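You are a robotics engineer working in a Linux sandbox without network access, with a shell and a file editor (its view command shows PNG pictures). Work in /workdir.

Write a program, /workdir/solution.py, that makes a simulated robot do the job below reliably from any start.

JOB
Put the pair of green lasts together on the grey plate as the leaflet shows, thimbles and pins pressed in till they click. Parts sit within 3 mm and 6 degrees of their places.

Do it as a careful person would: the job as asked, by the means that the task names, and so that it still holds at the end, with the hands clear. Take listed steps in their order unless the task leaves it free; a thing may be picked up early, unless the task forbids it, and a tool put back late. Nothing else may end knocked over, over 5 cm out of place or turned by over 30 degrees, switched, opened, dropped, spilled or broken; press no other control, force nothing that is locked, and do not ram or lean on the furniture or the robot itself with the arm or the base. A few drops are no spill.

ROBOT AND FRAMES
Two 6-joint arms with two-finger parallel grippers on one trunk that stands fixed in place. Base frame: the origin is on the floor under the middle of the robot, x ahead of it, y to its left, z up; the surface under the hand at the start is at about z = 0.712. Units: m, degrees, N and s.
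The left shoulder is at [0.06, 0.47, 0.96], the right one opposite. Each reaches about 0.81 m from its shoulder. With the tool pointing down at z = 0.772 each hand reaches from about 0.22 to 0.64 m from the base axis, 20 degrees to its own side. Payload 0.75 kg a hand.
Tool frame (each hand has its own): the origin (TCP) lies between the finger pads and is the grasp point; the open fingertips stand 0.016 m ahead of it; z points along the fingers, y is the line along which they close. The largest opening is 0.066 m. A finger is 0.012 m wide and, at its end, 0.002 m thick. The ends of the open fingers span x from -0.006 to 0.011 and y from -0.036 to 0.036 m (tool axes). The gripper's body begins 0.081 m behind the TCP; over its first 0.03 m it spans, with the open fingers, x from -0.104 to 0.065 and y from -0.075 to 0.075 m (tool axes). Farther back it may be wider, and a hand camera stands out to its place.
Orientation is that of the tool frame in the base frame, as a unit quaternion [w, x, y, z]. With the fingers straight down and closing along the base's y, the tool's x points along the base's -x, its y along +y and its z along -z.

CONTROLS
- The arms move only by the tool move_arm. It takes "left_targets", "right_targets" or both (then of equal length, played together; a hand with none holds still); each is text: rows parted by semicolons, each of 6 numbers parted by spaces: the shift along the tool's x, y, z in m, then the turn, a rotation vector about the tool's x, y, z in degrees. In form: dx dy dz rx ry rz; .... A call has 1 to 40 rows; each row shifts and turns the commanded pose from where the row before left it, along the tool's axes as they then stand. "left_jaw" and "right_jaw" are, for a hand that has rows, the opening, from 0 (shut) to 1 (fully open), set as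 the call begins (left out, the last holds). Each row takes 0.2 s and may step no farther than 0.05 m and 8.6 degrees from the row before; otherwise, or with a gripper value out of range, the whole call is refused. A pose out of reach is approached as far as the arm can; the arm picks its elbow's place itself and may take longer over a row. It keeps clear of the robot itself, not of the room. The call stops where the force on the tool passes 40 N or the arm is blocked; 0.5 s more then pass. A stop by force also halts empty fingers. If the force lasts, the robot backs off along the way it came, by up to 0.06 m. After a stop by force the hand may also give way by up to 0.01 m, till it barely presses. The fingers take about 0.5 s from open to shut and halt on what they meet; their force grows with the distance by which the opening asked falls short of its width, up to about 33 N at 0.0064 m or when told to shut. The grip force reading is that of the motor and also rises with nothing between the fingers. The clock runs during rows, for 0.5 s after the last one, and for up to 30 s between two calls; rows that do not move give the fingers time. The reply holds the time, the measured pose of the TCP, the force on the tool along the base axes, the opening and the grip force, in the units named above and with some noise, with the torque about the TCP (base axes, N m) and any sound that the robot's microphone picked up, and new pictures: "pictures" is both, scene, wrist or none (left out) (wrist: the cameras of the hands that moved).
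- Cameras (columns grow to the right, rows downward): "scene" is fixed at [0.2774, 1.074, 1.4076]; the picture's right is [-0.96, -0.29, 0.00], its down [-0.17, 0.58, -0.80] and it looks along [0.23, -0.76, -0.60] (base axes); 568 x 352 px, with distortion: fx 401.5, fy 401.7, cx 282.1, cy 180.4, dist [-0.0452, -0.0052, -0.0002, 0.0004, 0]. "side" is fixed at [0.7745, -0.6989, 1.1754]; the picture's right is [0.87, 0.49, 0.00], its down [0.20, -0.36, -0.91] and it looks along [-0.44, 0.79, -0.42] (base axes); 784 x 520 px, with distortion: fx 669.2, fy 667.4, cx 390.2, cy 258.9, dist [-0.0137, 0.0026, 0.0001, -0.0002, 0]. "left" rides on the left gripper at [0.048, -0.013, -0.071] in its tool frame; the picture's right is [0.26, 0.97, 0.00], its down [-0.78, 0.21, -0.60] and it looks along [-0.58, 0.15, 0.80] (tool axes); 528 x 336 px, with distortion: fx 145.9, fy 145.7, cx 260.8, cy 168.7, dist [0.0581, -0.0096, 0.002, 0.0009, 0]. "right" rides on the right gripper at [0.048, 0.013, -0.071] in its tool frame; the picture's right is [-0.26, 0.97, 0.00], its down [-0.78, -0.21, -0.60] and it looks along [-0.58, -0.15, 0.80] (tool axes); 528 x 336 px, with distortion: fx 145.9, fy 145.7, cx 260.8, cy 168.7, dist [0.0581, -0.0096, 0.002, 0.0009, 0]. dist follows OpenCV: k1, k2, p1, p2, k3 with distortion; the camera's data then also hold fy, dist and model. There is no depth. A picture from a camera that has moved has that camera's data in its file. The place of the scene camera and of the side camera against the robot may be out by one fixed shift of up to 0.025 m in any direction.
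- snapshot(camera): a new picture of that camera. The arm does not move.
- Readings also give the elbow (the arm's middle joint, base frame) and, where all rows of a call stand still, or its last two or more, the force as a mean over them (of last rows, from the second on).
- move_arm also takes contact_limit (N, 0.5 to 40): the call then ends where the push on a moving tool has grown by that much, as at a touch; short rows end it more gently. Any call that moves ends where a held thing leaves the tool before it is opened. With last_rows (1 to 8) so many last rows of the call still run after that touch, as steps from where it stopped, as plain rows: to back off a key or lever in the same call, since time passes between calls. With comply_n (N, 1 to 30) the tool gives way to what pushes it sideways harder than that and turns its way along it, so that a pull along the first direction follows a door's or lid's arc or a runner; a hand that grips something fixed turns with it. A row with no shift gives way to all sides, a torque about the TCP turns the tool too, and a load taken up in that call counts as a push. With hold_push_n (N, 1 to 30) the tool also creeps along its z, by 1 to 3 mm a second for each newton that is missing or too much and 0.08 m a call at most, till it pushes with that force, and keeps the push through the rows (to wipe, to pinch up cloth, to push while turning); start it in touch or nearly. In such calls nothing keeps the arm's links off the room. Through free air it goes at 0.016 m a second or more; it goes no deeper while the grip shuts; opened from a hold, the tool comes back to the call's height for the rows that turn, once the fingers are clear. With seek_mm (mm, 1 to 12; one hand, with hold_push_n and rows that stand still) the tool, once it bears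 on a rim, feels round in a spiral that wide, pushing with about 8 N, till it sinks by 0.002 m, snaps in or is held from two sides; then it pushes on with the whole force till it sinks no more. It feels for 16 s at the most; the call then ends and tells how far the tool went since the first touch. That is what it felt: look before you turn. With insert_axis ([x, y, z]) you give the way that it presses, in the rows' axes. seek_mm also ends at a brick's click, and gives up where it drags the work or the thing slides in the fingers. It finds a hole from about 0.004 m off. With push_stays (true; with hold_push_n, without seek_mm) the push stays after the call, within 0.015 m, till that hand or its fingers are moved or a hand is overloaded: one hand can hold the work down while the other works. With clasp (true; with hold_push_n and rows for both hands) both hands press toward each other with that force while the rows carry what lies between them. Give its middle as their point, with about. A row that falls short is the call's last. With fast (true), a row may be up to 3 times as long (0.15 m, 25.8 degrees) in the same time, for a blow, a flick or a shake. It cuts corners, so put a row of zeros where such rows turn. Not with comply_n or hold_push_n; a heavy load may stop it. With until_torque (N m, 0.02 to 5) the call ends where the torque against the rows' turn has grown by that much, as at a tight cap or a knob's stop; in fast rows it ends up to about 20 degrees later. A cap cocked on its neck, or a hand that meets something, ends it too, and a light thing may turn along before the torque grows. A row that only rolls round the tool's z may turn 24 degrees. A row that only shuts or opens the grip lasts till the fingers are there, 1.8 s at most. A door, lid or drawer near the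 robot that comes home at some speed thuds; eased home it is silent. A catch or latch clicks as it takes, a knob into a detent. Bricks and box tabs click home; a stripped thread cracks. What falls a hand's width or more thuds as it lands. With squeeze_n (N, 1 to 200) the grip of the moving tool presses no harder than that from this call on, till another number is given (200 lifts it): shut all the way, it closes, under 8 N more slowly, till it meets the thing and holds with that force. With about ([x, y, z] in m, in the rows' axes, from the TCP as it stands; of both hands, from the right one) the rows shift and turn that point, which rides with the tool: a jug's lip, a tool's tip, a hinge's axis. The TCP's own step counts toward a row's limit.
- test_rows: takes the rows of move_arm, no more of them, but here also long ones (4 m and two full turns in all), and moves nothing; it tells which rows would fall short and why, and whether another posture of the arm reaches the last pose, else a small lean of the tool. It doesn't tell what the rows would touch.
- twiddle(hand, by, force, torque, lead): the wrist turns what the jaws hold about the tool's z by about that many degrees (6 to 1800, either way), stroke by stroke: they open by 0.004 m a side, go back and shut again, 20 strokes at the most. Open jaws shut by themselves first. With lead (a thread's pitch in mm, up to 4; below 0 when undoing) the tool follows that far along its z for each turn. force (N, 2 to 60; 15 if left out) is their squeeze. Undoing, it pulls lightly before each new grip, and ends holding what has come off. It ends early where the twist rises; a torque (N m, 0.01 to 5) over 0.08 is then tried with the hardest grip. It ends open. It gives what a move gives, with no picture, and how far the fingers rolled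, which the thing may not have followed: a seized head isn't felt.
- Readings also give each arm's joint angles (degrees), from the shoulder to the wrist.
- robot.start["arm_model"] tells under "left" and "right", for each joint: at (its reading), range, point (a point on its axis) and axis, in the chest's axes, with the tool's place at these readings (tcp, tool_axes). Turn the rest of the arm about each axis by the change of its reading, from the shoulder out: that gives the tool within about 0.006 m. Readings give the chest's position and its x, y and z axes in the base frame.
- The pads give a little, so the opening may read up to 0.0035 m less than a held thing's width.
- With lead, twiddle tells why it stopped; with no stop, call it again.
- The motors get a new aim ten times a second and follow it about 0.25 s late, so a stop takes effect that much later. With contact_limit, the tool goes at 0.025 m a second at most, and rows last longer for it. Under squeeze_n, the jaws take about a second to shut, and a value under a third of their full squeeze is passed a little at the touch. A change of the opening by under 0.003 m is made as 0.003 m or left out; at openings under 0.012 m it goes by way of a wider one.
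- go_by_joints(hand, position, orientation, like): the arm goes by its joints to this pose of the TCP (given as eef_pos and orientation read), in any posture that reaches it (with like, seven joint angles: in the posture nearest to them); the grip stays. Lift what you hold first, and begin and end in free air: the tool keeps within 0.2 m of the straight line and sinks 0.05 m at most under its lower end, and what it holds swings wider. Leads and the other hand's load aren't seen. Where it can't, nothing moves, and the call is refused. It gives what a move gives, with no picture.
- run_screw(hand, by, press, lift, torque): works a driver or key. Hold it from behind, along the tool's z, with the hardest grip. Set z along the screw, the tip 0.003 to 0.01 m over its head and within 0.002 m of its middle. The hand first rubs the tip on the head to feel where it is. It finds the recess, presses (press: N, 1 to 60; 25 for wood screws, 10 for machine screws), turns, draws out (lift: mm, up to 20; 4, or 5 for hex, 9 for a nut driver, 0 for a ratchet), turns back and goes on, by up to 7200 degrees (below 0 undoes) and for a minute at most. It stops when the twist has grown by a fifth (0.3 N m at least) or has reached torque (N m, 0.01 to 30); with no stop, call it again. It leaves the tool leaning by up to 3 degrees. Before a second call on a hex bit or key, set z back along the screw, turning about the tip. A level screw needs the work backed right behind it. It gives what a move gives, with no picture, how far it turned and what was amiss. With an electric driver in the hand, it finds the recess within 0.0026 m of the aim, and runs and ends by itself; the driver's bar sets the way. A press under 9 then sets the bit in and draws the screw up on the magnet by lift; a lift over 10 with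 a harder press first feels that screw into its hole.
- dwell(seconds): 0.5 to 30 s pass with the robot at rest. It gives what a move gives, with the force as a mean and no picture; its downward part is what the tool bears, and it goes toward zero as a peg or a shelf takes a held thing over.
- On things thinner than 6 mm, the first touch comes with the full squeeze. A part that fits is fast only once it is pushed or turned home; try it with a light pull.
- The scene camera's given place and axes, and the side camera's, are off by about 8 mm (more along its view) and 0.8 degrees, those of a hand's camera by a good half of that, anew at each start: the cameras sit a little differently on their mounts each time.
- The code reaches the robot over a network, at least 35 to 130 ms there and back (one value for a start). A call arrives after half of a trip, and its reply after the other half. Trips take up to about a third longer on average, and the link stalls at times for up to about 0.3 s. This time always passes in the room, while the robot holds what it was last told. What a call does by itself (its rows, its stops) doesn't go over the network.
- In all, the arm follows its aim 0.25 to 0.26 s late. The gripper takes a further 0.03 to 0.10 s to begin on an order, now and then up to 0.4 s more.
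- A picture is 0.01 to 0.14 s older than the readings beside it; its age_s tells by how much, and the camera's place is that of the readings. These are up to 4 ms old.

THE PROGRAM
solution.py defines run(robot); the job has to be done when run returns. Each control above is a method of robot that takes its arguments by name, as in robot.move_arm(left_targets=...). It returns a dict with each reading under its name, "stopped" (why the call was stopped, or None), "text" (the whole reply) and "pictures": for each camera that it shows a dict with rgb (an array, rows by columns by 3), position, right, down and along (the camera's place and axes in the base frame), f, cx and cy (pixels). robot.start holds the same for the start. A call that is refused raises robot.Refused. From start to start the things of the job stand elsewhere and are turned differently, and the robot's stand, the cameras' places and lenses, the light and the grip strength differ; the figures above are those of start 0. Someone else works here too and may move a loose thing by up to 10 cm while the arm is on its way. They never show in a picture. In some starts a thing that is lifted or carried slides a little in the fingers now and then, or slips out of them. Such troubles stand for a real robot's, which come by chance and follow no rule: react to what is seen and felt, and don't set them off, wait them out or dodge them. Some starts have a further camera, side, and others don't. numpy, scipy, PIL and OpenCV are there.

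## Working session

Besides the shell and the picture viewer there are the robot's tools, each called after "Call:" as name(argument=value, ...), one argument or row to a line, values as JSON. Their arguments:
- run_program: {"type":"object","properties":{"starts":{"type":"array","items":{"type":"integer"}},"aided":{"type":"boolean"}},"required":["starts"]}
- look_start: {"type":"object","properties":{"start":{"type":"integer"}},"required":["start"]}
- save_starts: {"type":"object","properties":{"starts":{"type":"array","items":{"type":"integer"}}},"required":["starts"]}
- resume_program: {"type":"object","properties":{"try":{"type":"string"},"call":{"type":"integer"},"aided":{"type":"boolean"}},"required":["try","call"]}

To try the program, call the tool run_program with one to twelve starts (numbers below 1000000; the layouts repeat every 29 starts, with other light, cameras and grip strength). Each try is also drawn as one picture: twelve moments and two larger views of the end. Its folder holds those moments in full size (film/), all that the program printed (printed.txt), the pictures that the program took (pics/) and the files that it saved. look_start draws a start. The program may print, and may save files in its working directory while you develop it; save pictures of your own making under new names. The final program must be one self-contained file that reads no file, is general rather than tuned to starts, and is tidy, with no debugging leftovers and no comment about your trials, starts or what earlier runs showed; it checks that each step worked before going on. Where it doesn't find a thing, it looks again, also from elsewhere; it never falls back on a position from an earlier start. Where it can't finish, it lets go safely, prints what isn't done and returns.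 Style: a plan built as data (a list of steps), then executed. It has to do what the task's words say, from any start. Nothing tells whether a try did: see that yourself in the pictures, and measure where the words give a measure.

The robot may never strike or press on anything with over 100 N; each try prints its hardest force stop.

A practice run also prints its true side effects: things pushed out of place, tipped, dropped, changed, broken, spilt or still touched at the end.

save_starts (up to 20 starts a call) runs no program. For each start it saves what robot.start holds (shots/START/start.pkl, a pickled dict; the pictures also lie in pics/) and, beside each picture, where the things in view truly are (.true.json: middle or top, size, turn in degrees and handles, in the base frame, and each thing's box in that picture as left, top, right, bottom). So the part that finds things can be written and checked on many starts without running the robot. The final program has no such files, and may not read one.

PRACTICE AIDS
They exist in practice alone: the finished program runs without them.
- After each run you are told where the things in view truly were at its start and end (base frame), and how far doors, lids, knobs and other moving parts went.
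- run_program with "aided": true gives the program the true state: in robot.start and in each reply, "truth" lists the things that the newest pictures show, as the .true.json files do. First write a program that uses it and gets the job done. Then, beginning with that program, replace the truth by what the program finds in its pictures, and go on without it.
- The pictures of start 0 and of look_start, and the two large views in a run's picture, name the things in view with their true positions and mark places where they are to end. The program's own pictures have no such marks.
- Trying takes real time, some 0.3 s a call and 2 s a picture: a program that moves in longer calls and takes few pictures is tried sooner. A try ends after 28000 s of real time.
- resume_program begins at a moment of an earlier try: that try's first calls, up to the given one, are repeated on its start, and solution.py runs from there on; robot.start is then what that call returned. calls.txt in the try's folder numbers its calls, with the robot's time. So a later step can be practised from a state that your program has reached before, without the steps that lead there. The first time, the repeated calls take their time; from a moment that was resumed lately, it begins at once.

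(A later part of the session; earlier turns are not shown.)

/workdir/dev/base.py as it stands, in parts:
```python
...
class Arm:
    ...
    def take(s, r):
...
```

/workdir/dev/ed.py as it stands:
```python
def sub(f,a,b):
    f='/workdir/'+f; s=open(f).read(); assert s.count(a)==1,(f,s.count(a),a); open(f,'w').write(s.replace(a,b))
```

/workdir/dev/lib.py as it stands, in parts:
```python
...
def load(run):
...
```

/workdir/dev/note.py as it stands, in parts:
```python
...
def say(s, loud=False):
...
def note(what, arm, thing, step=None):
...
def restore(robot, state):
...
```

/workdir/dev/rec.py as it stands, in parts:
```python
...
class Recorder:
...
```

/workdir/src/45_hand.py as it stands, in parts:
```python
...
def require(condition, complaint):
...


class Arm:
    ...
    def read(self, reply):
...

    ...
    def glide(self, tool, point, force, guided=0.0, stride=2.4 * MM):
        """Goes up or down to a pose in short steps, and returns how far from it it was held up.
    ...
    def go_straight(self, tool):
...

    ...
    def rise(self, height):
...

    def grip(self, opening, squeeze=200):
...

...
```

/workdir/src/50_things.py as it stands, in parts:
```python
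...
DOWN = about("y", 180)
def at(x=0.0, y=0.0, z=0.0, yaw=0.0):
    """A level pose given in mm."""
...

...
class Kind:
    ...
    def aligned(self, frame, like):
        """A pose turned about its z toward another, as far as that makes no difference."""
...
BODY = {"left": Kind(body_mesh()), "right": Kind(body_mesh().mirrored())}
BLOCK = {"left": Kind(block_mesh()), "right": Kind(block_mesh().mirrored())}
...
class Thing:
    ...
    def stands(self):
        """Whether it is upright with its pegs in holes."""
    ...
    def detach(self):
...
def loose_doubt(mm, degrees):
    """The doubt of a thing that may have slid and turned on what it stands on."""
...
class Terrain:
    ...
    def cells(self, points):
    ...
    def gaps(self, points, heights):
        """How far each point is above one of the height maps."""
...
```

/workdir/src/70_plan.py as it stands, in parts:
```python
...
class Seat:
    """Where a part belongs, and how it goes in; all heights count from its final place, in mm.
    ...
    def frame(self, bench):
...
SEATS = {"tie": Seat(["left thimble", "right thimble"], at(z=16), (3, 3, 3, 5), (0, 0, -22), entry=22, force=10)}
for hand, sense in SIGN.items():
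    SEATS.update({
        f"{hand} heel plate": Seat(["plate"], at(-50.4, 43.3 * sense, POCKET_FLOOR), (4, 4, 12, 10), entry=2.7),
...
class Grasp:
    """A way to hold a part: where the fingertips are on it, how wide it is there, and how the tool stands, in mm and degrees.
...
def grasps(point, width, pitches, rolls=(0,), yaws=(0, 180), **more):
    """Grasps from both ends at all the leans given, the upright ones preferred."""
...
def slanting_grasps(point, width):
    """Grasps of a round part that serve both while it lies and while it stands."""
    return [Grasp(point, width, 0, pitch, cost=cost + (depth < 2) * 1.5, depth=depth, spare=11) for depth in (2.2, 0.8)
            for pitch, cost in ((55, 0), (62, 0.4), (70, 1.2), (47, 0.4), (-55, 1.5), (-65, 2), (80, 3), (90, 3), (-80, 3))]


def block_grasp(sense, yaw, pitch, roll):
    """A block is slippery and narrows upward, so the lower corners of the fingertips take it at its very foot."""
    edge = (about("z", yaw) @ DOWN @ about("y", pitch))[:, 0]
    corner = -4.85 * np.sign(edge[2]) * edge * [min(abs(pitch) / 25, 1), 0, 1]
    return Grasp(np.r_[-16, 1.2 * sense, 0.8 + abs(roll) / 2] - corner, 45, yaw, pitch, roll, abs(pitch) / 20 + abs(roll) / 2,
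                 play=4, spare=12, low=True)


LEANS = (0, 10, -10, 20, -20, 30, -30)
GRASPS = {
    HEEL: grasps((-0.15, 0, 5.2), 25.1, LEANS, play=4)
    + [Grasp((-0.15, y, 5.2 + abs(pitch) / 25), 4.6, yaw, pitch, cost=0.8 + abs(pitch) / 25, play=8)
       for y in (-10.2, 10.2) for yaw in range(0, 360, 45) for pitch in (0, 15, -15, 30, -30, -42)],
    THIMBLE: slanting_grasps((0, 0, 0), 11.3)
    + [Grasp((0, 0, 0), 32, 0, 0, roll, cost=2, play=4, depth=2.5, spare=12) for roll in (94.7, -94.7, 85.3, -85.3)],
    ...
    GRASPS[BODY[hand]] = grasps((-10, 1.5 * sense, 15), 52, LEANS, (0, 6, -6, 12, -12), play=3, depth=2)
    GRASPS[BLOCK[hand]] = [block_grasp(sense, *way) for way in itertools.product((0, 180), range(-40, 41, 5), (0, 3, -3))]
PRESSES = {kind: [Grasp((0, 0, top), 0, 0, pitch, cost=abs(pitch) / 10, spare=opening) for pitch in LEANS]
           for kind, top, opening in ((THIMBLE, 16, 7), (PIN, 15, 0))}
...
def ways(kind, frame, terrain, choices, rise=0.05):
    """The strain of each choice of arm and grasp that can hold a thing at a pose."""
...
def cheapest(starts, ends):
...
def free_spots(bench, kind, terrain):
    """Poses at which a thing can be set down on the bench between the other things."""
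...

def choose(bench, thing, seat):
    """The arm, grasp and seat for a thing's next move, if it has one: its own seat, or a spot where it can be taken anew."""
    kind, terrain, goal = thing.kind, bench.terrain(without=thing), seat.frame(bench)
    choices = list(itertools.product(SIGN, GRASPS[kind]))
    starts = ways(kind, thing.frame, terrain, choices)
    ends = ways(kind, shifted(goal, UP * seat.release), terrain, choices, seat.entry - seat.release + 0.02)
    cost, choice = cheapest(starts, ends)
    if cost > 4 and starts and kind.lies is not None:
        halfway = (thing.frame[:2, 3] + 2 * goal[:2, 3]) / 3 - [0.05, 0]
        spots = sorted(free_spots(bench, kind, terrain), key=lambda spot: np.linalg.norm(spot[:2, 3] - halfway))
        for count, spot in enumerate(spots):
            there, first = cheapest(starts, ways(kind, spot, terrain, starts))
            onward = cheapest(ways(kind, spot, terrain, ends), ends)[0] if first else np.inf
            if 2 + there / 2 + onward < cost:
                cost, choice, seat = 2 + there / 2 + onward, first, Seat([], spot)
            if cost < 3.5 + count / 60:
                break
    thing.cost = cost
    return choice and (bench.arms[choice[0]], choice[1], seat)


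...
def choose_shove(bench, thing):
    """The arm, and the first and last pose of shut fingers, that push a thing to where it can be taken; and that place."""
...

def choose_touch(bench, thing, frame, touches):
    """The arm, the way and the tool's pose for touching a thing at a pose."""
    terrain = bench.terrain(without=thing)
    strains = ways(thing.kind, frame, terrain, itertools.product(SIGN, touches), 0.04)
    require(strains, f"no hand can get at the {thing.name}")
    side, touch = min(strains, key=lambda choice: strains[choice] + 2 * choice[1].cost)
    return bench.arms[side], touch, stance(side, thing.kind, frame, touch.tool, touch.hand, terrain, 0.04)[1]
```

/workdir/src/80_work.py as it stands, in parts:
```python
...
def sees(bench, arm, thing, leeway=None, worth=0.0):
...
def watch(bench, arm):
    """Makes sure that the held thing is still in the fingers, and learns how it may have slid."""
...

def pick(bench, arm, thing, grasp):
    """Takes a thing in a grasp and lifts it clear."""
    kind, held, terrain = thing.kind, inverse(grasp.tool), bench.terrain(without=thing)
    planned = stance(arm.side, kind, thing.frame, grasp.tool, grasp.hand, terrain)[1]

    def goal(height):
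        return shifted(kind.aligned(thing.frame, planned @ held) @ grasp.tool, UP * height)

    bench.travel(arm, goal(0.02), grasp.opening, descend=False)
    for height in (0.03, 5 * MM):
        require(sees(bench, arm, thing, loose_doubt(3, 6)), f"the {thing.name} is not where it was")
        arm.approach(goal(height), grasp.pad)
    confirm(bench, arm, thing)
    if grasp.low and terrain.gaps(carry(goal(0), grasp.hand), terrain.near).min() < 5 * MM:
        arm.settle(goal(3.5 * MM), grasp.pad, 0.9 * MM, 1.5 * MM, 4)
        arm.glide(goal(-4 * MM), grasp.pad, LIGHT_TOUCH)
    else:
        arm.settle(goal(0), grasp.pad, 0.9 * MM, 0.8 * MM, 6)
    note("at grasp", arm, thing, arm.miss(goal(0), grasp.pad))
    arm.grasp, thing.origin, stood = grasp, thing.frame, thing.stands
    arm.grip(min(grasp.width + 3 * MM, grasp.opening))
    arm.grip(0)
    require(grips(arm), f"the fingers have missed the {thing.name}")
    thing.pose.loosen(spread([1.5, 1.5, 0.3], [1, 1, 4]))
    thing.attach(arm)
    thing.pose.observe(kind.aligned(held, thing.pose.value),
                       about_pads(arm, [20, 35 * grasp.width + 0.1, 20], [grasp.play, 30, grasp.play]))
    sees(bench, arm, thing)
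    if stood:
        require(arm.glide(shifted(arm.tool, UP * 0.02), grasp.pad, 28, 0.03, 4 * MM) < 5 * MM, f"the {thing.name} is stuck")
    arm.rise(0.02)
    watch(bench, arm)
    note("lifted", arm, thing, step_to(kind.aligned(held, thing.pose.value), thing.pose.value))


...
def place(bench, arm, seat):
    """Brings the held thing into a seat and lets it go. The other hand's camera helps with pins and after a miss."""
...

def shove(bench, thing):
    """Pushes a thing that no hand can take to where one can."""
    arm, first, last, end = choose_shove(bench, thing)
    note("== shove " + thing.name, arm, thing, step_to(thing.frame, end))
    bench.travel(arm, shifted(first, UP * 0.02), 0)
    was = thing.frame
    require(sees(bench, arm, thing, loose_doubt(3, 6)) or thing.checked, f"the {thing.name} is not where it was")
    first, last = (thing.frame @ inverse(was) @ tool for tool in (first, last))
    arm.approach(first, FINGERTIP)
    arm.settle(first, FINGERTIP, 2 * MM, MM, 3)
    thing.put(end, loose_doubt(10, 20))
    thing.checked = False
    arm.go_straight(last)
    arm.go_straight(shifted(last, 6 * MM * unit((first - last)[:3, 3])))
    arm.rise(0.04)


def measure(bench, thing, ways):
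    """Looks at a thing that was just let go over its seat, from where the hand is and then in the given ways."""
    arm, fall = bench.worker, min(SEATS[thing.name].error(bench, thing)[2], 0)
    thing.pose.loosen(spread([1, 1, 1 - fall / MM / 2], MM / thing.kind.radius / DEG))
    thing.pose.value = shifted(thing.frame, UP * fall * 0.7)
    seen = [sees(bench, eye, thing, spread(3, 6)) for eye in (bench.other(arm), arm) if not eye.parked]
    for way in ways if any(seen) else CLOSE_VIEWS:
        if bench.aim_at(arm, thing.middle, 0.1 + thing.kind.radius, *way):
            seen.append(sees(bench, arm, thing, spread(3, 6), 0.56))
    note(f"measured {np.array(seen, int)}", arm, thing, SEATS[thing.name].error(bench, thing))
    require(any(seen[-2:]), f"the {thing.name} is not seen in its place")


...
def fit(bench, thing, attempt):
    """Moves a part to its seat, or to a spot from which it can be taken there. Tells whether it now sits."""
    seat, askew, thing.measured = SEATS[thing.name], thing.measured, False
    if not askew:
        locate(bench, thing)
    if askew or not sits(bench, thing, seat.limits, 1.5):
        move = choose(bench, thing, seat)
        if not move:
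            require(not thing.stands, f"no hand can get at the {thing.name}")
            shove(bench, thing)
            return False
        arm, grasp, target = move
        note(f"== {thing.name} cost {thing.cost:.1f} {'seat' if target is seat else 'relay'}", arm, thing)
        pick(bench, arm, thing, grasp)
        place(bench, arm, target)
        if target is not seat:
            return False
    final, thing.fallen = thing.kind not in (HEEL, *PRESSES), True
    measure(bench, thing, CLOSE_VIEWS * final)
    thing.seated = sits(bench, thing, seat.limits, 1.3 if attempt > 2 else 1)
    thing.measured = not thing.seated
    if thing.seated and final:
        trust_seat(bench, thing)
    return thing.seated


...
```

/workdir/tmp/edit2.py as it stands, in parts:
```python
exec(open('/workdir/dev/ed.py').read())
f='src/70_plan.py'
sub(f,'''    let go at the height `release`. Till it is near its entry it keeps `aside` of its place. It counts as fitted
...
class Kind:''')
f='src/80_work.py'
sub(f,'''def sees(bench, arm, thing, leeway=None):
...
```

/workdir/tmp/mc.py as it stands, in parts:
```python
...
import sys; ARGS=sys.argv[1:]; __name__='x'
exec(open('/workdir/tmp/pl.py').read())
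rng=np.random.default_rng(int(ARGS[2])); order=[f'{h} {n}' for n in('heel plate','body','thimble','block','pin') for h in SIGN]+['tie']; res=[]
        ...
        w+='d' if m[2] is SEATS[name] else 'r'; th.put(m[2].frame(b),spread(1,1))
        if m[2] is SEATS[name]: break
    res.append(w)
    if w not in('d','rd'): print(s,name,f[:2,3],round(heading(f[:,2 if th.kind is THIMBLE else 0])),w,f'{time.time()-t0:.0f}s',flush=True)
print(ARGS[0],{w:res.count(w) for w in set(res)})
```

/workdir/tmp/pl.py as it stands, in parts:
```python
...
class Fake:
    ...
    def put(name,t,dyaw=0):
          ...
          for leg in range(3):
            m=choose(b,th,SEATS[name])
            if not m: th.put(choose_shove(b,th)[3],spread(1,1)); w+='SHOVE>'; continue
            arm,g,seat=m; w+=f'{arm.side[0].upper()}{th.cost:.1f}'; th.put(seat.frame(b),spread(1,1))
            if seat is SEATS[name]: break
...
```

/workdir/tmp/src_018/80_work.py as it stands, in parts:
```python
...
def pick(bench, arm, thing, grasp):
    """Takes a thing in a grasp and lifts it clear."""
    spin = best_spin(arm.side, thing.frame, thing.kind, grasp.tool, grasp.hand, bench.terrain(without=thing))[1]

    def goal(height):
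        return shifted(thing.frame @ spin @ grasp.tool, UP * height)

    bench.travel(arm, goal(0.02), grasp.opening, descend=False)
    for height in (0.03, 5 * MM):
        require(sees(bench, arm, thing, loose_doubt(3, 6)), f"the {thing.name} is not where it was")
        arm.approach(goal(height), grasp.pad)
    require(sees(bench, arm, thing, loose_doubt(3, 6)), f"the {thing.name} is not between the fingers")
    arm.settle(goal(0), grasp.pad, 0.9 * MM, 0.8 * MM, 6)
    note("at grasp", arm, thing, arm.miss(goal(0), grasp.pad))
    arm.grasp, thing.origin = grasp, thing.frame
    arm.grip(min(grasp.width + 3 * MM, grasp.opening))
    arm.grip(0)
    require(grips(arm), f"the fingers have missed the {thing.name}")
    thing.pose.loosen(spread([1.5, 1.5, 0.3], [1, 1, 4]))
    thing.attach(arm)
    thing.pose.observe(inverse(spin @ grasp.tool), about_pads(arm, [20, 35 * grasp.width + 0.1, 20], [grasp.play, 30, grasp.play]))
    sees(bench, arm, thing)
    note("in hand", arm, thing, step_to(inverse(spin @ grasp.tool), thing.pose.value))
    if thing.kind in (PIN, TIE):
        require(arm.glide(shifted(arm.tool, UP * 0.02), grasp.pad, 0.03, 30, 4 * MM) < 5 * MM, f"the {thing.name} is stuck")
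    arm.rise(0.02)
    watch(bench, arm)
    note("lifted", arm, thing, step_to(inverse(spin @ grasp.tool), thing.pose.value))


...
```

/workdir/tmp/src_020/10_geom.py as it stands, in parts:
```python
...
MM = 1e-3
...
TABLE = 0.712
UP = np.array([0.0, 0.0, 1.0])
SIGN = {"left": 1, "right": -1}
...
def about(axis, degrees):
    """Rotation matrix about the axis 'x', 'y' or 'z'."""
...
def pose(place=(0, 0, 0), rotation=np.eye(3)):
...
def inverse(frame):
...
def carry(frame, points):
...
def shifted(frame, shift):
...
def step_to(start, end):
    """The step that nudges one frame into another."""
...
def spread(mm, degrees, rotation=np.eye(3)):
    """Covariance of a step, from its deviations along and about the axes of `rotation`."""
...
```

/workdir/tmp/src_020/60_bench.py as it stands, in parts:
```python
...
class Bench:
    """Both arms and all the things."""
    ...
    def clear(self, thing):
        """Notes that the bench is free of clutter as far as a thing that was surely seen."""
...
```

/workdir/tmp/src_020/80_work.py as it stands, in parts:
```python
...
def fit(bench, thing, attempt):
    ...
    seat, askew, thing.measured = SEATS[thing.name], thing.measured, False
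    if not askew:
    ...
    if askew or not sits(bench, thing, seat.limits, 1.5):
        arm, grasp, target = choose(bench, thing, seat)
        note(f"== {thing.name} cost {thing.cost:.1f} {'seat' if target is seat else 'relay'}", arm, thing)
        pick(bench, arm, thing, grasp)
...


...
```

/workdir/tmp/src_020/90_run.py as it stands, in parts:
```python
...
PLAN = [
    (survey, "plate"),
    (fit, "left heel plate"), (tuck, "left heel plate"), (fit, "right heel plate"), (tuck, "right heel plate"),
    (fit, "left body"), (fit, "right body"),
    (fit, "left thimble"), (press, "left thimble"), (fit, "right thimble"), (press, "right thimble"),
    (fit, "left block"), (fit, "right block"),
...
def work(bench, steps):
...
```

View /workdir/tmp/g.png

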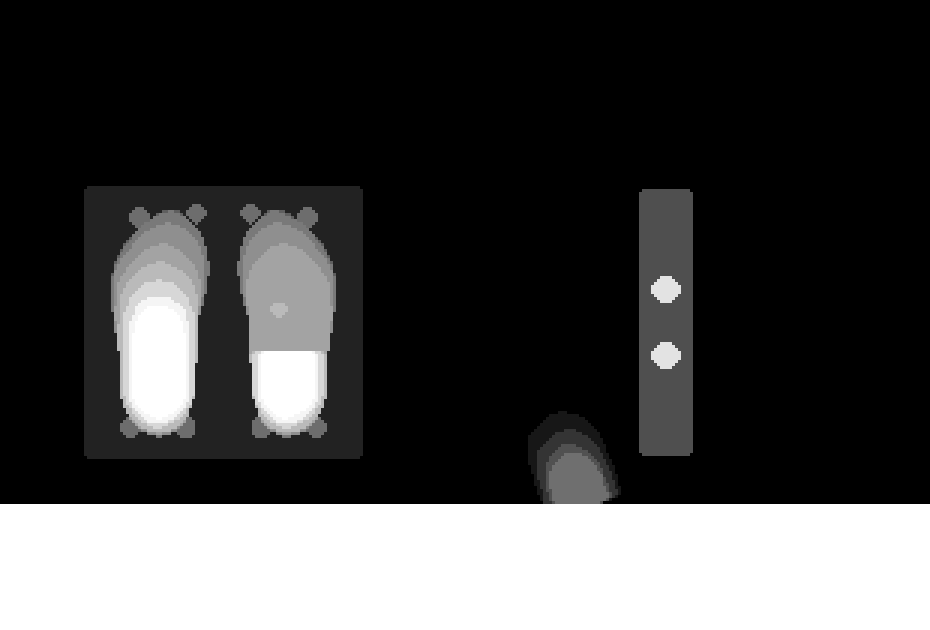

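```bash
cd /workdir && cat > tmp/edit3.py <<'E'
exec(open('/workdir/dev/ed.py').read())
f='src/70_plan.py'; s=open(f).read()
a=s.index('def choose(bench'); b=s.index('def choose_touch(')
s=s[:a]+'''def slides(thing, terrain):
    """Poses to which a thing can be drawn straight over the bench."""
    middle = pose(thing.middle)
    for length, toward, yaw in itertools.product((0.035, 0.06, 0.085), range(0, 360, 30), (0, 25, -25)):
        path = [middle @ pose(about("z", toward)[:, 0] * length * share) @ at(yaw=yaw * share) @ inverse(middle) @ thing.frame
                for share in np.linspace(0, 1, 6)]
        clashes = [(terrain.gaps(carry(frame, thing.kind.mesh.points), terrain.close) < -3 * MM).sum() for frame in path]
        if max(clashes) == clashes[0] and clashes[-1] == 0:
            yield path[-1]


def choose(bench, thing, seat):
    """The arm, grasp and seat for a thing's next move: its own seat, or a spot on the way where it can be taken anew."""
    kind, terrain, goal = thing.kind, bench.terrain(without=thing), seat.frame(bench)
    choices, spots = list(itertools.product(SIGN, GRASPS[kind])), []
    starts = ways(kind, thing.frame, terrain, choices)
    ends = ways(kind, shifted(goal, UP * seat.release), terrain, choices, seat.entry - seat.release + 0.02)
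    cost, choice = cheapest(starts, ends)
    if not starts:
        starts, spots = ways(kind, thing.frame, terrain, itertools.product(SIGN, DRAGS.get(kind, []))), slides(thing, terrain)
        ends = {choice: ends.get(choice, 4) for choice in choices}
    elif cost > 4 and kind.lies is not None:
        halfway = (thing.frame[:2, 3] + 2 * goal[:2, 3]) / 3 - [0.05, 0]
        spots = sorted(free_spots(bench, kind, terrain), key=lambda spot: np.linalg.norm(spot[:2, 3] - halfway))
    for count, spot in enumerate(spots):
        there, first = cheapest(starts, ways(kind, spot, terrain, starts))
        onward = cheapest(ways(kind, spot, terrain, ends), ends)[0] if first else np.inf
        if 2 + there / 2 + onward < cost:
            cost, choice, seat = 2 + there / 2 + onward, first, Seat([], spot)
        if cost < 3.5 + count / 60:
            break
    require(choice, f"there is no way to move the {thing.name}")
    thing.cost = cost
    return bench.arms[choice[0]], choice[1], seat


'''+s[b:]
open(f,'w').write(s)
sub(f,'''def block_grasp(sense, yaw, pitch, roll):
    """A block is slippery and narrows upward, so the lower corners of the fingertips take it at its very foot."""
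    edge = (about("z", yaw) @ DOWN @ about("y", pitch))[:, 0]
    corner = -4.85 * np.sign(edge[2]) * edge * [min(abs(pitch) / 25, 1), 0, 1]
    return Grasp(np.r_[-16, 1.2 * sense, 0.8 + abs(roll) / 2] - corner, 45, yaw, pitch, roll, abs(pitch) / 20 + abs(roll) / 2,
                 play=4, spare=12, low=True)
''','''def block_grasps(x, y):
    """A block is slippery and narrows upward, so the lower corners of the fingertips take it at its very foot."""
    for yaw, pitch, roll in itertools.product((0, 180), range(-40, 41, 5), (0, 3, -3)):
        edge = (about("z", yaw) @ DOWN @ about("y", pitch))[:, 0]
        corner = -4.85 * np.sign(edge[2]) * edge * [min(abs(pitch) / 25, 1), 0, 1]
        yield Grasp(np.r_[x, y, 0.8 + abs(roll) / 2] - corner, 45, yaw, pitch, roll, abs(pitch) / 20 + abs(roll) / 2,
                    play=4, spare=12, low=True)
''')
sub(f,'''    GRASPS[BLOCK[hand]] = [block_grasp(sense, *way) for way in itertools.product((0, 180), range(-40, 41, 5), (0, 3, -3))]
''','''    GRASPS[BLOCK[hand]] = list(block_grasps(-16, 1.2 * sense))
    DRAGS[BLOCK[hand]] = (list(block_grasps(-4, 1.5 * sense)) + list(block_grasps(6, 1.5 * sense))
                          + grasps((-7, 1.5 * sense, 23), 31.5, LEANS + (40, -40), (0, 10, -10), (90, 270), play=4))
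''')
sub(f,'''for hand, sense in SIGN.items():
    GRASPS[BODY''','''# Grasps that would not bear a part, but serve to draw it out of a tight place.
DRAGS = {}
for hand, sense in SIGN.items():
    GRASPS[BODY''')
f='src/80_work.py'; s=open(f).read()
a=s.index('def shove(bench'); b=s.index('def measure(')
s=s[:a]+'''def drag(bench, arm, thing, grasp, spot):
    """Draws a thing over the bench to a spot."""
    take(bench, arm, thing, grasp, squeeze=9)
    with contextlib.suppress(Setback):
        arm.go_straight(spot @ inverse(thing.frame) @ arm.tool)
    thing.detach()
    thing.put(spot, loose_doubt(10, 20))
    thing.checked = False
    arm.grip(grasp.opening)
    arm.rise(0.02)


'''+s[b:]
open(f,'w').write(s)
sub(f,'''def pick(bench, arm, thing, grasp):
    """Takes a thing in a grasp and lifts it clear."""''','''def take(bench, arm, thing, grasp, squeeze=200):
    """Closes the fingers on a thing."""''')
sub(f,'''    arm.grasp, thing.origin, stood = grasp, thing.frame, thing.stands
''','''    arm.grasp, thing.origin = grasp, thing.frame
''')
sub(f,"    arm.grip(0)\n","    arm.grip(0, squeeze)\n")
sub(f,'''    sees(bench, arm, thing)
    if stood:
        require(arm.glide(shifted(arm.tool, UP * 0.02), grasp.pad, 28, 0.03, 4 * MM) < 5 * MM, f"the {thing.name} is stuck")
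    arm.rise(0.02)
    watch(bench, arm)
    note("lifted", arm, thing, step_to(kind.aligned(held, thing.pose.value), thing.pose.value))
''','''

def pick(bench, arm, thing, grasp):
    """Takes a thing and lifts it clear."""
    stood = thing.stands
    take(bench, arm, thing, grasp)
    sees(bench, arm, thing)
    if stood:
        require(arm.glide(shifted(arm.tool, UP * 0.02), grasp.pad, 28, 0.03, 4 * MM) < 5 * MM, f"the {thing.name} is stuck")
    arm.rise(0.02)
    watch(bench, arm)
    note("lifted", arm, thing, step_to(thing.kind.aligned(inverse(grasp.tool), thing.pose.value), thing.pose.value))
''')
sub(f,'''        move = choose(bench, thing, seat)
        if not move:
            require(not thing.stands, f"no hand can get at the {thing.name}")
            shove(bench, thing)
            return False
        arm, grasp, target = move
''','''        arm, grasp, target = choose(bench, thing, seat)
''')
sub(f,'''        pick(bench, arm, thing, grasp)
        place(bench, arm, target)
''','''        if grasp in GRASPS[thing.kind]:
            pick(bench, arm, thing, grasp)
            place(bench, arm, target)
        else:
            drag(bench, arm, thing, grasp, target.local)
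''')
s=open('/workdir/tmp/pl.py').read()
s=s.replace("m=choose(b,th,SEATS[name])\n            if not m: th.put(choose_shove(b,th)[3],spread(1,1)); w+='SHOVE>'; continue\n            arm,g,seat=m; w+=","arm,g,seat=choose(b,th,SEATS[name]); w+='DRAG'*(g not in GRASPS[th.kind]); w+=")
open('/workdir/tmp/pl.py','w').write(s)
s=open('/workdir/tmp/mc.py').read()
a=s.index("        m=choose("); b=s.index("        if m[2] is SEATS[name]: break")
s=s[:a]+'''        try: m=choose(b,th,SEATS[name])
        except Setback: w+='F'; break
        w+='d' if m[2] is SEATS[name] else 'r' if m[1] in GRASPS[th.kind] else 'S'; th.put(m[2].frame(b),spread(1,1))
'''+s[b:]
open('/workdir/tmp/mc.py','w').write(s)
E
python3 tmp/edit3.py && export OMP_NUM_THREADS=1; python3 tmp/pl.py 19; printf "block 60 1\nbody 60 2\nthimble 60 3\nheel_plate 50 4\n" | timeout 570 xargs -P2 -L1 python3 tmp/mc.py
```

```text
19 14s lpl L0.7 FAILtouch rpl R4.4>R0.7 FAILtouch lth R4.0>R0.6 rbl DRAGR5.4>R0.5 | 
22 right body [ 0.38 -0.26] 27 F 0s
27 left block [0.57 0.09] 28 Sd 0s
24 left body [0.38 0.31] -164 F 0s
0 right block [ 0.43 -0.25] 3 Sd 0s
body {'F': 2, 'd': 57}
7 left block [0.46 0.25] -18 Sd 0s
block {'Sd': 3, 'd': 49, 'rd': 5}
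heel_plate {'d': 40, 'rd': 4}
20 left thimble [ 0.59 -0.15] 50 F 0s
4 left thimble [ 0.21 -0.15] 147 F 0s
11 right thimble [ 0.23 -0.31] 156 F 0s
0 left thimble [ 0.55 -0.12] 22 F 0s
thimble {'F': 4, 'd': 35, 'rd': 13}
```

```bash
cd /workdir && python3 - <<'E'
s=open('/workdir/tmp/mc.py').read()
s=s.replace("    res.append(w)\n","""    res.append(w)
    if 'F' in w:
        t=b.terrain(); i,j=t.cells(th.middle); im=np.pad(np.clip((t.near-TABLE)/0.07*215+40*(t.near>TABLE+MM),0,255).astype(np.uint8),70)[i:i+140,j:j+140]
        cv2.imwrite(f'/workdir/tmp/F_{ARGS[0]}_{it}.png',cv2.resize(im[::-1,::-1],None,fx=2,fy=2,interpolation=0))
""")
open('/workdir/tmp/mc.py','w').write(s)
E
export OMP_NUM_THREADS=1; printf "body 60 2\nthimble 60 3\n" | timeout 570 xargs -P2 -L1 python3 tmp/mc.py >/dev/null; python3 -c "
import cv2,glob,numpy as np
F=sorted(glob.glob('/workdir/tmp/F_*.png')); print(F); cv2.imwrite('/workdir/tmp/g.png',np.hstack([np.pad(cv2.imread(f,0),3,constant_values=255) for f in F]))"; rm tmp/F_*.png
```

```text
['/workdir/tmp/F_body_4.png', '/workdir/tmp/F_body_54.png', '/workdir/tmp/F_thimble_18.png', '/workdir/tmp/F_thimble_33.png', '/workdir/tmp/F_thimble_55.png', '/workdir/tmp/F_thimble_58.png']
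```

View /workdir/tmp/g.png

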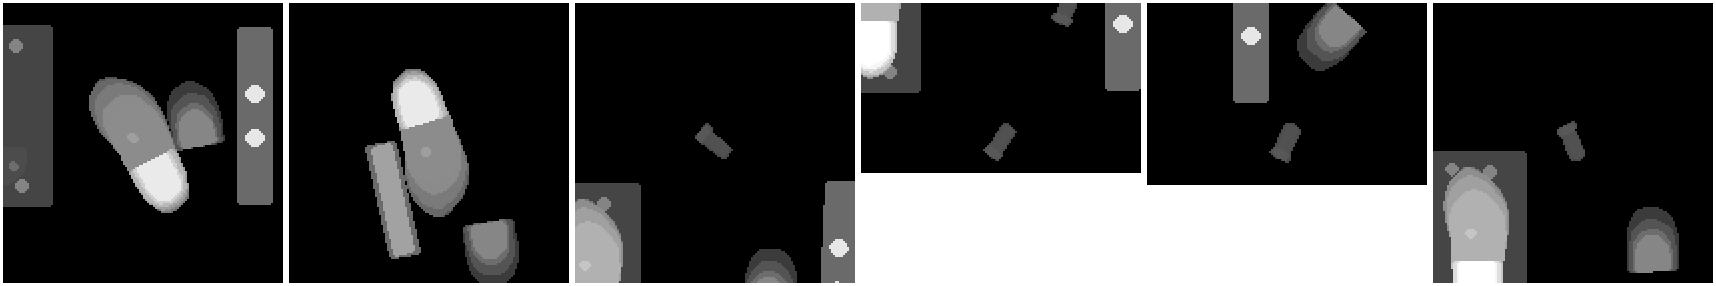

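```bash
cd /workdir && cat > tmp/edit4.py <<'E'
exec(open('/workdir/dev/ed.py').read())
f='src/70_plan.py'
sub(f,'''    """Grasps of a round part that serve both while it lies and while it stands."""
    return [Grasp(point, width, 0, pitch, cost=cost + (depth < 2) * 1.5, depth=depth, spare=11) for depth in (2.2, 0.8)
            for pitch, cost in ((55, 0), (62, 0.4), (70, 1.2), (47, 0.4), (-55, 1.5), (-65, 2), (80, 3), (90, 3), (-80, 3))]
''','''    """Grasps of a lying round part; the cheap ones still serve when it stands."""
    costs = {55: 0, 62: 0.4, 47: 0.4, 70: 1.2, -55: 1.5, -65: 2} | dict.fromkeys((80, 90, 105, 120, 135, -80, -100, -120), 3)
    return [Grasp(point, width, 0, pitch, cost=cost + (depth < 2) * 1.5, depth=depth, spare=11)
            for depth in (2.2, 0.8) for pitch, cost in costs.items()]
''')
sub(f,'''    GRASPS[BLOCK[hand]] =''','''    DRAGS[BODY[hand]] = grasps((-48, 3 * sense, 15), 39, LEANS + (40, -40), (0, 10, -10, 20, -20), play=3, depth=2)
    GRASPS[BLOCK[hand]] =''')
E
python3 tmp/edit4.py; export OMP_NUM_THREADS=1; printf "thimble 110 3\nbody 80 2\nblock 100 7\n" | timeout 570 xargs -P2 -L1 python3 tmp/mc.py | grep -E "F|\{"; cat dev/build.py
```

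```text
body {'rd': 2, 'Sd': 2, 'd': 75}
19 right block [ 0.23 -0.18] -10 F 0s
block {'F': 1, 'Sd': 12, 'd': 71, 'rd': 9}
20 left thimble [ 0.64 -0.09] 70 F 0s
thimble {'F': 1, 'd': 63, 'rd': 35}
import sys,glob
src=''.join(open(f).read() for f in sorted(glob.glob('/workdir/src/[0-9]*.py')))
for f in sys.argv[1:]: src+='\n\n'+open(f).read()
open('/workdir/solution.py','w').write(src)
compile(src,'solution.py','exec'); print(len(src.splitlines()),'lines')
```

```bash
cd /workdir && grep -c DRAGS src/70_plan.py && cat > dev/mks.py <<'E'
# mks.py RUN:K:LIMIT ... : writes dev/state.py with several states, chosen by the robot's time
import sys,pickle,base64,zlib
S={}
for arg in sys.argv[1:]:
    run,name,limit=arg.split(':'); st=pickle.load(open(f'/workdir/runs/{run}/state_{name}.pkl','rb'))
    st['step']=int(name); st['limit']=int(limit); st['start']=dict(st['start']); st['start']['pictures']={k:{a:b for a,b in p.items() if a!='rgb'} for k,p in st['start']['pictures'].items()}
    S[max(a['reply']['time'] for a in st['arms'].values())]=st; print(run,'call',st['n'])
open('/workdir/dev/state.py','w').write('import base64,zlib\nSTATES=pickle.loads(zlib.decompress(base64.b64decode(%r)))\n'%base64.b64encode(zlib.compress(pickle.dumps(S))))
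E
cat > dev/m1.py <<'E'
def run(robot):
    robot = Recorder(robot)
    try:
        if 'STATES' in globals():
            state = STATES[min(STATES, key=lambda t: abs(t - robot.start['time']))]
            b = restore(robot, state); steps = PLAN[state['step']:][:state['limit']]
        else: b = Bench(robot); steps = PLAN[:]
        work(b, steps)
    except Exception:
        say(traceback.format_exc(), True)
E
python3 dev/mks.py 020_start77:12:1 020_start86:12:1 020_start84:11:2 020_start78:4:1 020_start76:7:1 020_start83:9:1 && python3 dev/build.py dev/rec.py dev/note.py dev/state.py dev/m1.py && python3 dev/lint.py
```

```text
4
020_start77 call 672
020_start86 call 505
020_start84 call 515
020_start78 call 275
020_start76 call 309
020_start83 call 354
2109 lines
unused ['opening', 'os', 'run', 'sys', 'time', 'top']
unread attribute trust
unread attribute share
unread attribute line
longest line 813343
```

```bash
cd /workdir && ls && wc -l src/*.py solution.py && cat dev/m1.py && cat dev/mks.py && ls runs | tail -20
```

```text
dev
pics
runs
shots
solution.py
src
start0
tmp
     10 src/00_head.py
    167 src/10_geom.py
     84 src/20_models.py
    258 src/30_vision.py
     60 src/35_belief.py
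     97 src/40_arm.py
    234 src/45_hand.py
    151 src/50_things.py
    203 src/60_bench.py
    203 src/65_survey.py
    189 src/70_plan.py
    337 src/80_work.py
     35 src/90_run.py
   2109 solution.py
   4137 total
def run(robot):
    robot = Recorder(robot)
    try:
        if 'STATES' in globals():
            state = STATES[min(STATES, key=lambda t: abs(t - robot.start['time']))]
            b = restore(robot, state); steps = PLAN[state['step']:][:state['limit']]
        else: b = Bench(robot); steps = PLAN[:]
        work(b, steps)
    except Exception:
        say(traceback.format_exc(), True)
# mks.py RUN:K:LIMIT ... : writes dev/state.py with several states, chosen by the robot's time
import sys,pickle,base64,zlib
S={}
for arg in sys.argv[1:]:
    run,name,limit=arg.split(':'); st=pickle.load(open(f'/workdir/runs/{run}/state_{name}.pkl','rb'))
    st['step']=int(name); st['limit']=int(limit); st['start']=dict(st['start']); st['start']['pictures']={k:{a:b for a,b in p.items() if a!='rgb'} for k,p in st['start']['pictures'].items()}
    S[max(a['reply']['time'] for a in st['arms'].values())]=st; print(run,'call',st['n'])
open('/workdir/dev/state.py','w').write('import base64,zlib\nSTATES=pickle.loads(zlib.decompress(base64.b64decode(%r)))\n'%base64.b64encode(zlib.compress(pickle.dumps(S))))
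017_start67
017_start68
017_start69
017_start70
017_start72
017_start73
018_start60
019_start63
020_start74
020_start75
020_start76
020_start77
020_start78
020_start79
020_start80
020_start81
020_start82
020_start83
020_start84
020_start86
```

```bash
cd /workdir && cat src/00_head.py src/10_geom.py src/20_models.py
```

```text
"""Assembles a pair of two-part shoe lasts on their pairing plate.

The hand cameras find every part by its outline. One filter keeps the poses of all parts and the
calibration of both arms, so that each part is brought to its seat as seen in the same picture.
The job itself is the list PLAN at the end.
"""
import contextlib
import copy
import itertools

import cv2
import numpy as np
from scipy.spatial import KDTree

MM = 1e-3
DEG = np.pi / 180
TABLE = 0.712
UP = np.array([0.0, 0.0, 1.0])
SIGN = {"left": 1, "right": -1}


# ---------------------------------------------------------------- poses

def turn(vector):
    """Rotation matrix of a rotation vector in radians."""
    return cv2.Rodrigues(np.array(vector, float))[0]


def about(axis, degrees):
    """Rotation matrix about the axis 'x', 'y' or 'z'."""
    return turn(np.eye(3)["xyz".index(axis)] * degrees * DEG)


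def turn_vector(rotation):
    """Rotation vector of a rotation matrix, in radians."""
    skew = (rotation - rotation.T)[[2, 0, 1], [1, 2, 0]] / 2
    sine, cosine = np.linalg.norm(skew), (np.trace(rotation) - 1) / 2
    if cosine < -0.99:
        return cv2.Rodrigues(np.array(rotation))[0].ravel()
    return skew * (np.arctan2(sine, cosine) / sine if sine > 1e-12 else 1.0)


def pose(place=(0, 0, 0), rotation=np.eye(3)):
    out = np.eye(4)
    out[:3, :3], out[:3, 3] = rotation, place
    return out


def flat(x, y, yaw=0.0, z=TABLE):
    return pose((x, y, z), about("z", yaw))


def inverse(frame):
    return pose(-frame[:3, 3] @ frame[:3, :3], frame[:3, :3].T)


def carry(frame, points):
    return np.asarray(points) @ frame[:3, :3].T + frame[:3, 3]


def shifted(frame, shift):
    return pose(frame[:3, 3] + shift, frame[:3, :3])


def nudged(frame, step):
    """The frame shifted by step[:3] and turned about its own origin by step[3:]."""
    return pose(frame[:3, 3] + step[:3], turn(step[3:]) @ frame[:3, :3])


def step_to(start, end):
    """The step that nudges one frame into another."""
    return np.r_[end[:3, 3] - start[:3, 3], turn_vector(end[:3, :3] @ start[:3, :3].T)]


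def lever(arm):
    """Maps a small step about one point to the same motion about a point `arm` away."""
    out = np.eye(6)
    out[:3, 3:] = np.cross(np.eye(3), arm).T
    return out


def spread(mm, degrees, rotation=np.eye(3)):
    """Covariance of a step, from its deviations along and about the axes of `rotation`."""
    root = np.kron(np.eye(2), rotation) * np.r_[np.ones(3) * mm * MM, np.ones(3) * degrees * DEG]
    return root @ root.T


def unit(vectors):
    return vectors / (np.linalg.norm(vectors, axis=-1, keepdims=True) + 1e-15)


def heading(vector):
    return np.arctan2(vector[1], vector[0]) / DEG


def angle(a, b):
    return np.arccos(np.clip(unit(a) @ unit(b), -1, 1)) / DEG


# ---------------------------------------------------------------- meshes

# How the colour changes across an edge, from outside to inside; "any" has no fixed sense.
CUES = {"any": (0, 0, 0), "dark": (-.33, -.34, -.33), "green": (-.7, 1, -.3), "brass": (.8, .1, -.9),
        "red": (1, -.7, -.3), "bare": (.7, -1, .3)}
CUE_COLOURS = np.array(list(CUES.values()), np.float32)


class Mesh:
    """Corner points, quadrilateral faces, and edges as (point, point, face, face, cue)."""

    def __init__(self, points, faces, edges, solid):
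        self.points, self.faces, self.edges, self.solid = points, faces, edges, solid
        corners = points[faces]
        self.normals = unit(np.cross(corners[:, 2] - corners[:, 0], corners[:, 3] - corners[:, 1]))
        self.middles = corners.mean(1)
        self.triangles = np.r_[faces[solid][:, :3], faces[solid][:, [0, 2, 3]]]

    def __add__(self, other):
        p, f = len(self.points), len(self.faces)
        return Mesh(np.r_[self.points, other.points], np.r_[self.faces, other.faces + p],
                    np.r_[self.edges, other.edges + [p, p, f, f, 0]], np.r_[self.solid, other.solid])

    def moved(self, frame):
        return Mesh(carry(frame, self.points), self.faces, self.edges, self.solid)

    def plain(self):
        """The same shape without edges to look for."""
        return Mesh(self.points, self.faces, self.edges[:0], self.solid)

    def mirrored(self):
        return Mesh(self.points * [1, -1, 1], self.faces[:, ::-1], self.edges, self.solid)


def loft(rings, cue):
    """A closed solid through anticlockwise rings of points in mm, from the bottom up."""
    rings = np.array(rings, float) * MM
    ends = np.repeat(rings[[0, -1]].mean(1, keepdims=True), rings.shape[1], 1)
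    rings = np.r_[ends[:1], rings, ends[1:]]
    point = np.arange(rings.size // 3).reshape(rings.shape[:2])
    face, beside = point[:-1], np.roll(point, -1, 1)
    faces = np.stack([point[:-1], beside[:-1], beside[1:], point[1:]], -1).reshape(-1, 4)
    upright = np.stack([point[:-1], point[1:], face, np.roll(face, 1, 1)], -1)[1:-1]
    level = np.stack([point[1:-1], beside[1:-1], face[1:], face[:-1]], -1)
    edges = np.r_[upright.reshape(-1, 4), level.reshape(-1, 4)]
    edges = np.c_[edges, np.full(len(edges), list(CUES).index(cue))]
    return Mesh(rings.reshape(-1, 3), faces, edges, np.ones(len(faces), bool))


def rim(ring, cue):
    """The border of a flat patch that is seen from above only, such as the mouth of a hole."""
    n = len(ring)
    k = np.arange(n)
    faces = np.array([np.arange(4) * n // 4, [0] * 4])
    edges = np.c_[k, (k + 1) % n, 0 * k, 0 * k + 1, 0 * k + list(CUES).index(cue)]
    return Mesh(np.array(ring) * MM, faces, edges, np.zeros(2, bool))


def circle(radius, z, at=(0, 0), n=16):
    a = np.arange(n) * 2 * np.pi / n
    radius = radius * (1 + 3.3 / n ** 2)
    return np.c_[at[0] + radius * np.cos(a), at[1] + radius * np.sin(a), np.full(n, z)]


def oblong(x0, x1, y0, y1, z):
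    return np.array([[x0, y0, z], [x1, y0, z], [x1, y1, z], [x0, y1, z]], float)


def lathe(profile, cue, at=(0, 0), n=16):
    return loft([circle(radius, z, at, n) for radius, z in profile], cue)


def joined(meshes):
    return sum(meshes[1:], meshes[0])


def box(half_x, half_y, height, cue):
    return loft([oblong(-half_x, half_x, -half_y, half_y, z) for z in (0, height)], cue)


# ---------------------------------------------------------------- shapes of the parts, in mm

# Level sections of the left last: height, back, front, four sine and three cosine terms of its side.
LAST_SECTIONS = [
    (0, -56.5, 66.4, 25.4, 1.3, 3.4, -3.8, -0.4, -3.2, -3.0),
    (7, -71.5, 72.4, 27.2, 2.9, 3.1, -3.2, 0.3, -3.5, -3.4),
    (14, -73.2, 71.1, 27.5, 3.3, 3.0, -2.3, 0.0, -3.9, -3.3),
    (21, -72.7, 63.6, 26.8, 2.7, 3.1, -2.1, 0.5, -2.9, -2.7),
    (27, -71.3, 49.6, 26.4, 1.4, 3.1, -1.0, 1.0, -1.4, -1.7),
    (32.5, -70.0, 37.1, 26.0, 0.4, 2.9, -0.1, 1.1, -0.3, -0.8),
    (39, -67.3, 24.9, 23.8, -0.1, 2.3, 0.2, 1.0, -0.1, -0.1),
    (47, -64.0, 14.8, 19.5, -0.2, 2.0, 0.1, 1.0, -0.1, -0.1),
    (55, -61.2, 8.8, 16.7, -0.2, 1.9, 0.0, 1.0, 0.0, -0.2),
    (63.2, -57.1, 3.1, 13.4, 0.1, 1.2, 0.1, 1.1, -0.1, 0.0)]
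CUT, STEP, CROWN = -22.74, 32.5, 63.2
BORE, PIN_HOLE, DOWEL = (-41.0, 1.3), (-10.05, 1.3), (8.26, -4.84)
PLATE_TOP, POCKET_FLOOR, RACK_HOLES = 12.26, 9.6, (-66.6, -22.2, 22.2, 66.6)
PEGS = [(-69.87, 25.03), (-69.87, 61.42), (72.7, 18.5), (70.04, 56.1)]
# Sections of a finger: depth along the tool, its extent in x, and its extent in y beyond the jaw.
FINGER_SECTIONS = np.array([(-68, -31, 31, 8.0, 54), (-57, -29, 30, 7.3, 50), (-50, -24.6, 22.9, 6.61, 27),
                            (-12, -10.94, 14.71, 2.84, 14.26), (16.45, -0.77, 8.92, 0.15, 2.12)])


def last_section(z, back, front, *terms):
    """A ring of 40 points, of which the first 23 lie ahead of the cut."""
    cut = np.arccos((2 * CUT - back - front) / (front - back))
    a = np.r_[np.linspace(-cut, cut, 22, endpoint=False), np.linspace(cut, 2 * np.pi - cut, 18, endpoint=False)]
    side = np.c_[np.sin(np.outer(a, [1, 2, 3, 4])), np.cos(np.outer(a, [0, 1, 2]))] @ terms
    return np.c_[(back + front) / 2 + (front - back) / 2 * np.cos(a), side, np.full(40, z)]


def body_mesh():
    rings = np.array([last_section(*section) for section in LAST_SECTIONS])
    heel = rings[5:].copy()
    heel[0] += (heel[1] - heel[0]) * 0.01
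    heel[:, :23] = np.linspace(heel[:, 0], heel[:, 22], 23, axis=1)
    return (loft(np.r_[rings[:6], heel], "green") + rim(circle(6.05, CROWN, BORE), "dark") + rim(circle(3.3, STEP, PIN_HOLE), "dark")
            + lathe([(2.6, STEP), (2.6, STEP + 5.5), (1.6, STEP + 6.5)], "bare", DOWEL, 10))


def block_mesh():
    rings = [last_section(*section)[:23] for section in LAST_SECTIONS[5:]]
    return (loft(rings, "green") + rim(circle(3.55, CROWN, PIN_HOLE), "dark")).moved(pose((0, 0, -STEP * MM)))


def heel_mesh():
    a = np.linspace(90, 270, 19) * DEG
    c = np.cos(a)
    edge = np.c_[15.87 + 32.01 * c, np.sin(a) * (20.07 - 2.73 * c + 4.4 * c ** 2 - 1.84 * c ** 4)]
    studs = [lathe([(2.32, 2.2), (2.32, 11.7), (1.4, 13.1)], "any", (-0.15, y), 10) for y in (-10.23, 10.23)]
    return joined([loft([np.c_[edge, np.full(19, z)] for z in (0, 2.2)], "any")] + studs)


def thimble_mesh():
    return lathe([(3.8, -16), (5.65, -13.5), (5.65, 13), (7.8, 13), (7.8, 16)], "any") + rim(circle(3.45, 16), "dark")


def pin_mesh():
    return lathe([(1.3, -44), (2.5, -42), (2.5, 0), (6.15, 0), (6.15, 13), (4.5, 15)], "brass", n=12)


def tie_mesh():
    pegs = [lathe([(1.5, -22), (2.7, -20), (2.7, 0)], "any", (x, 0), 10) for x in (-43.3, 43.3)]
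    return joined([box(53.5, 7.75, 14, "red")] + pegs)


def rack_mesh():
    return joined([box(85.5, 14.6, 21.7, "brass")] + [rim(circle(6.55, 21.7, (x, 0)), "dark") for x in (-66.6, 66.6)])


def plate_mesh(border):
    """The plate; its border serves to find it, but is too like its shadow to measure by."""
    pegs = joined([lathe([(3.89, PLATE_TOP), (3.89, 25.94), (2.09, 30)], "brass", at, 10) for at in PEGS])
    slab = box(88, 90, PLATE_TOP, "dark") if border else box(88, 90, POCKET_FLOOR, "dark").plain()
    return slab + pegs + pegs.mirrored()


def finger_rings(opening, levels):
    """Sections of the finger on the tool's +y side at the given depths."""
    x0, x1, y0, y1 = (np.interp(levels, FINGER_SECTIONS[:, 0], column) for column in FINGER_SECTIONS.T[1:])
    half = opening / MM / 2
    return np.array([oblong(*section) for section in zip(x0, x1, y0 + half, y1 + half, levels)])
```

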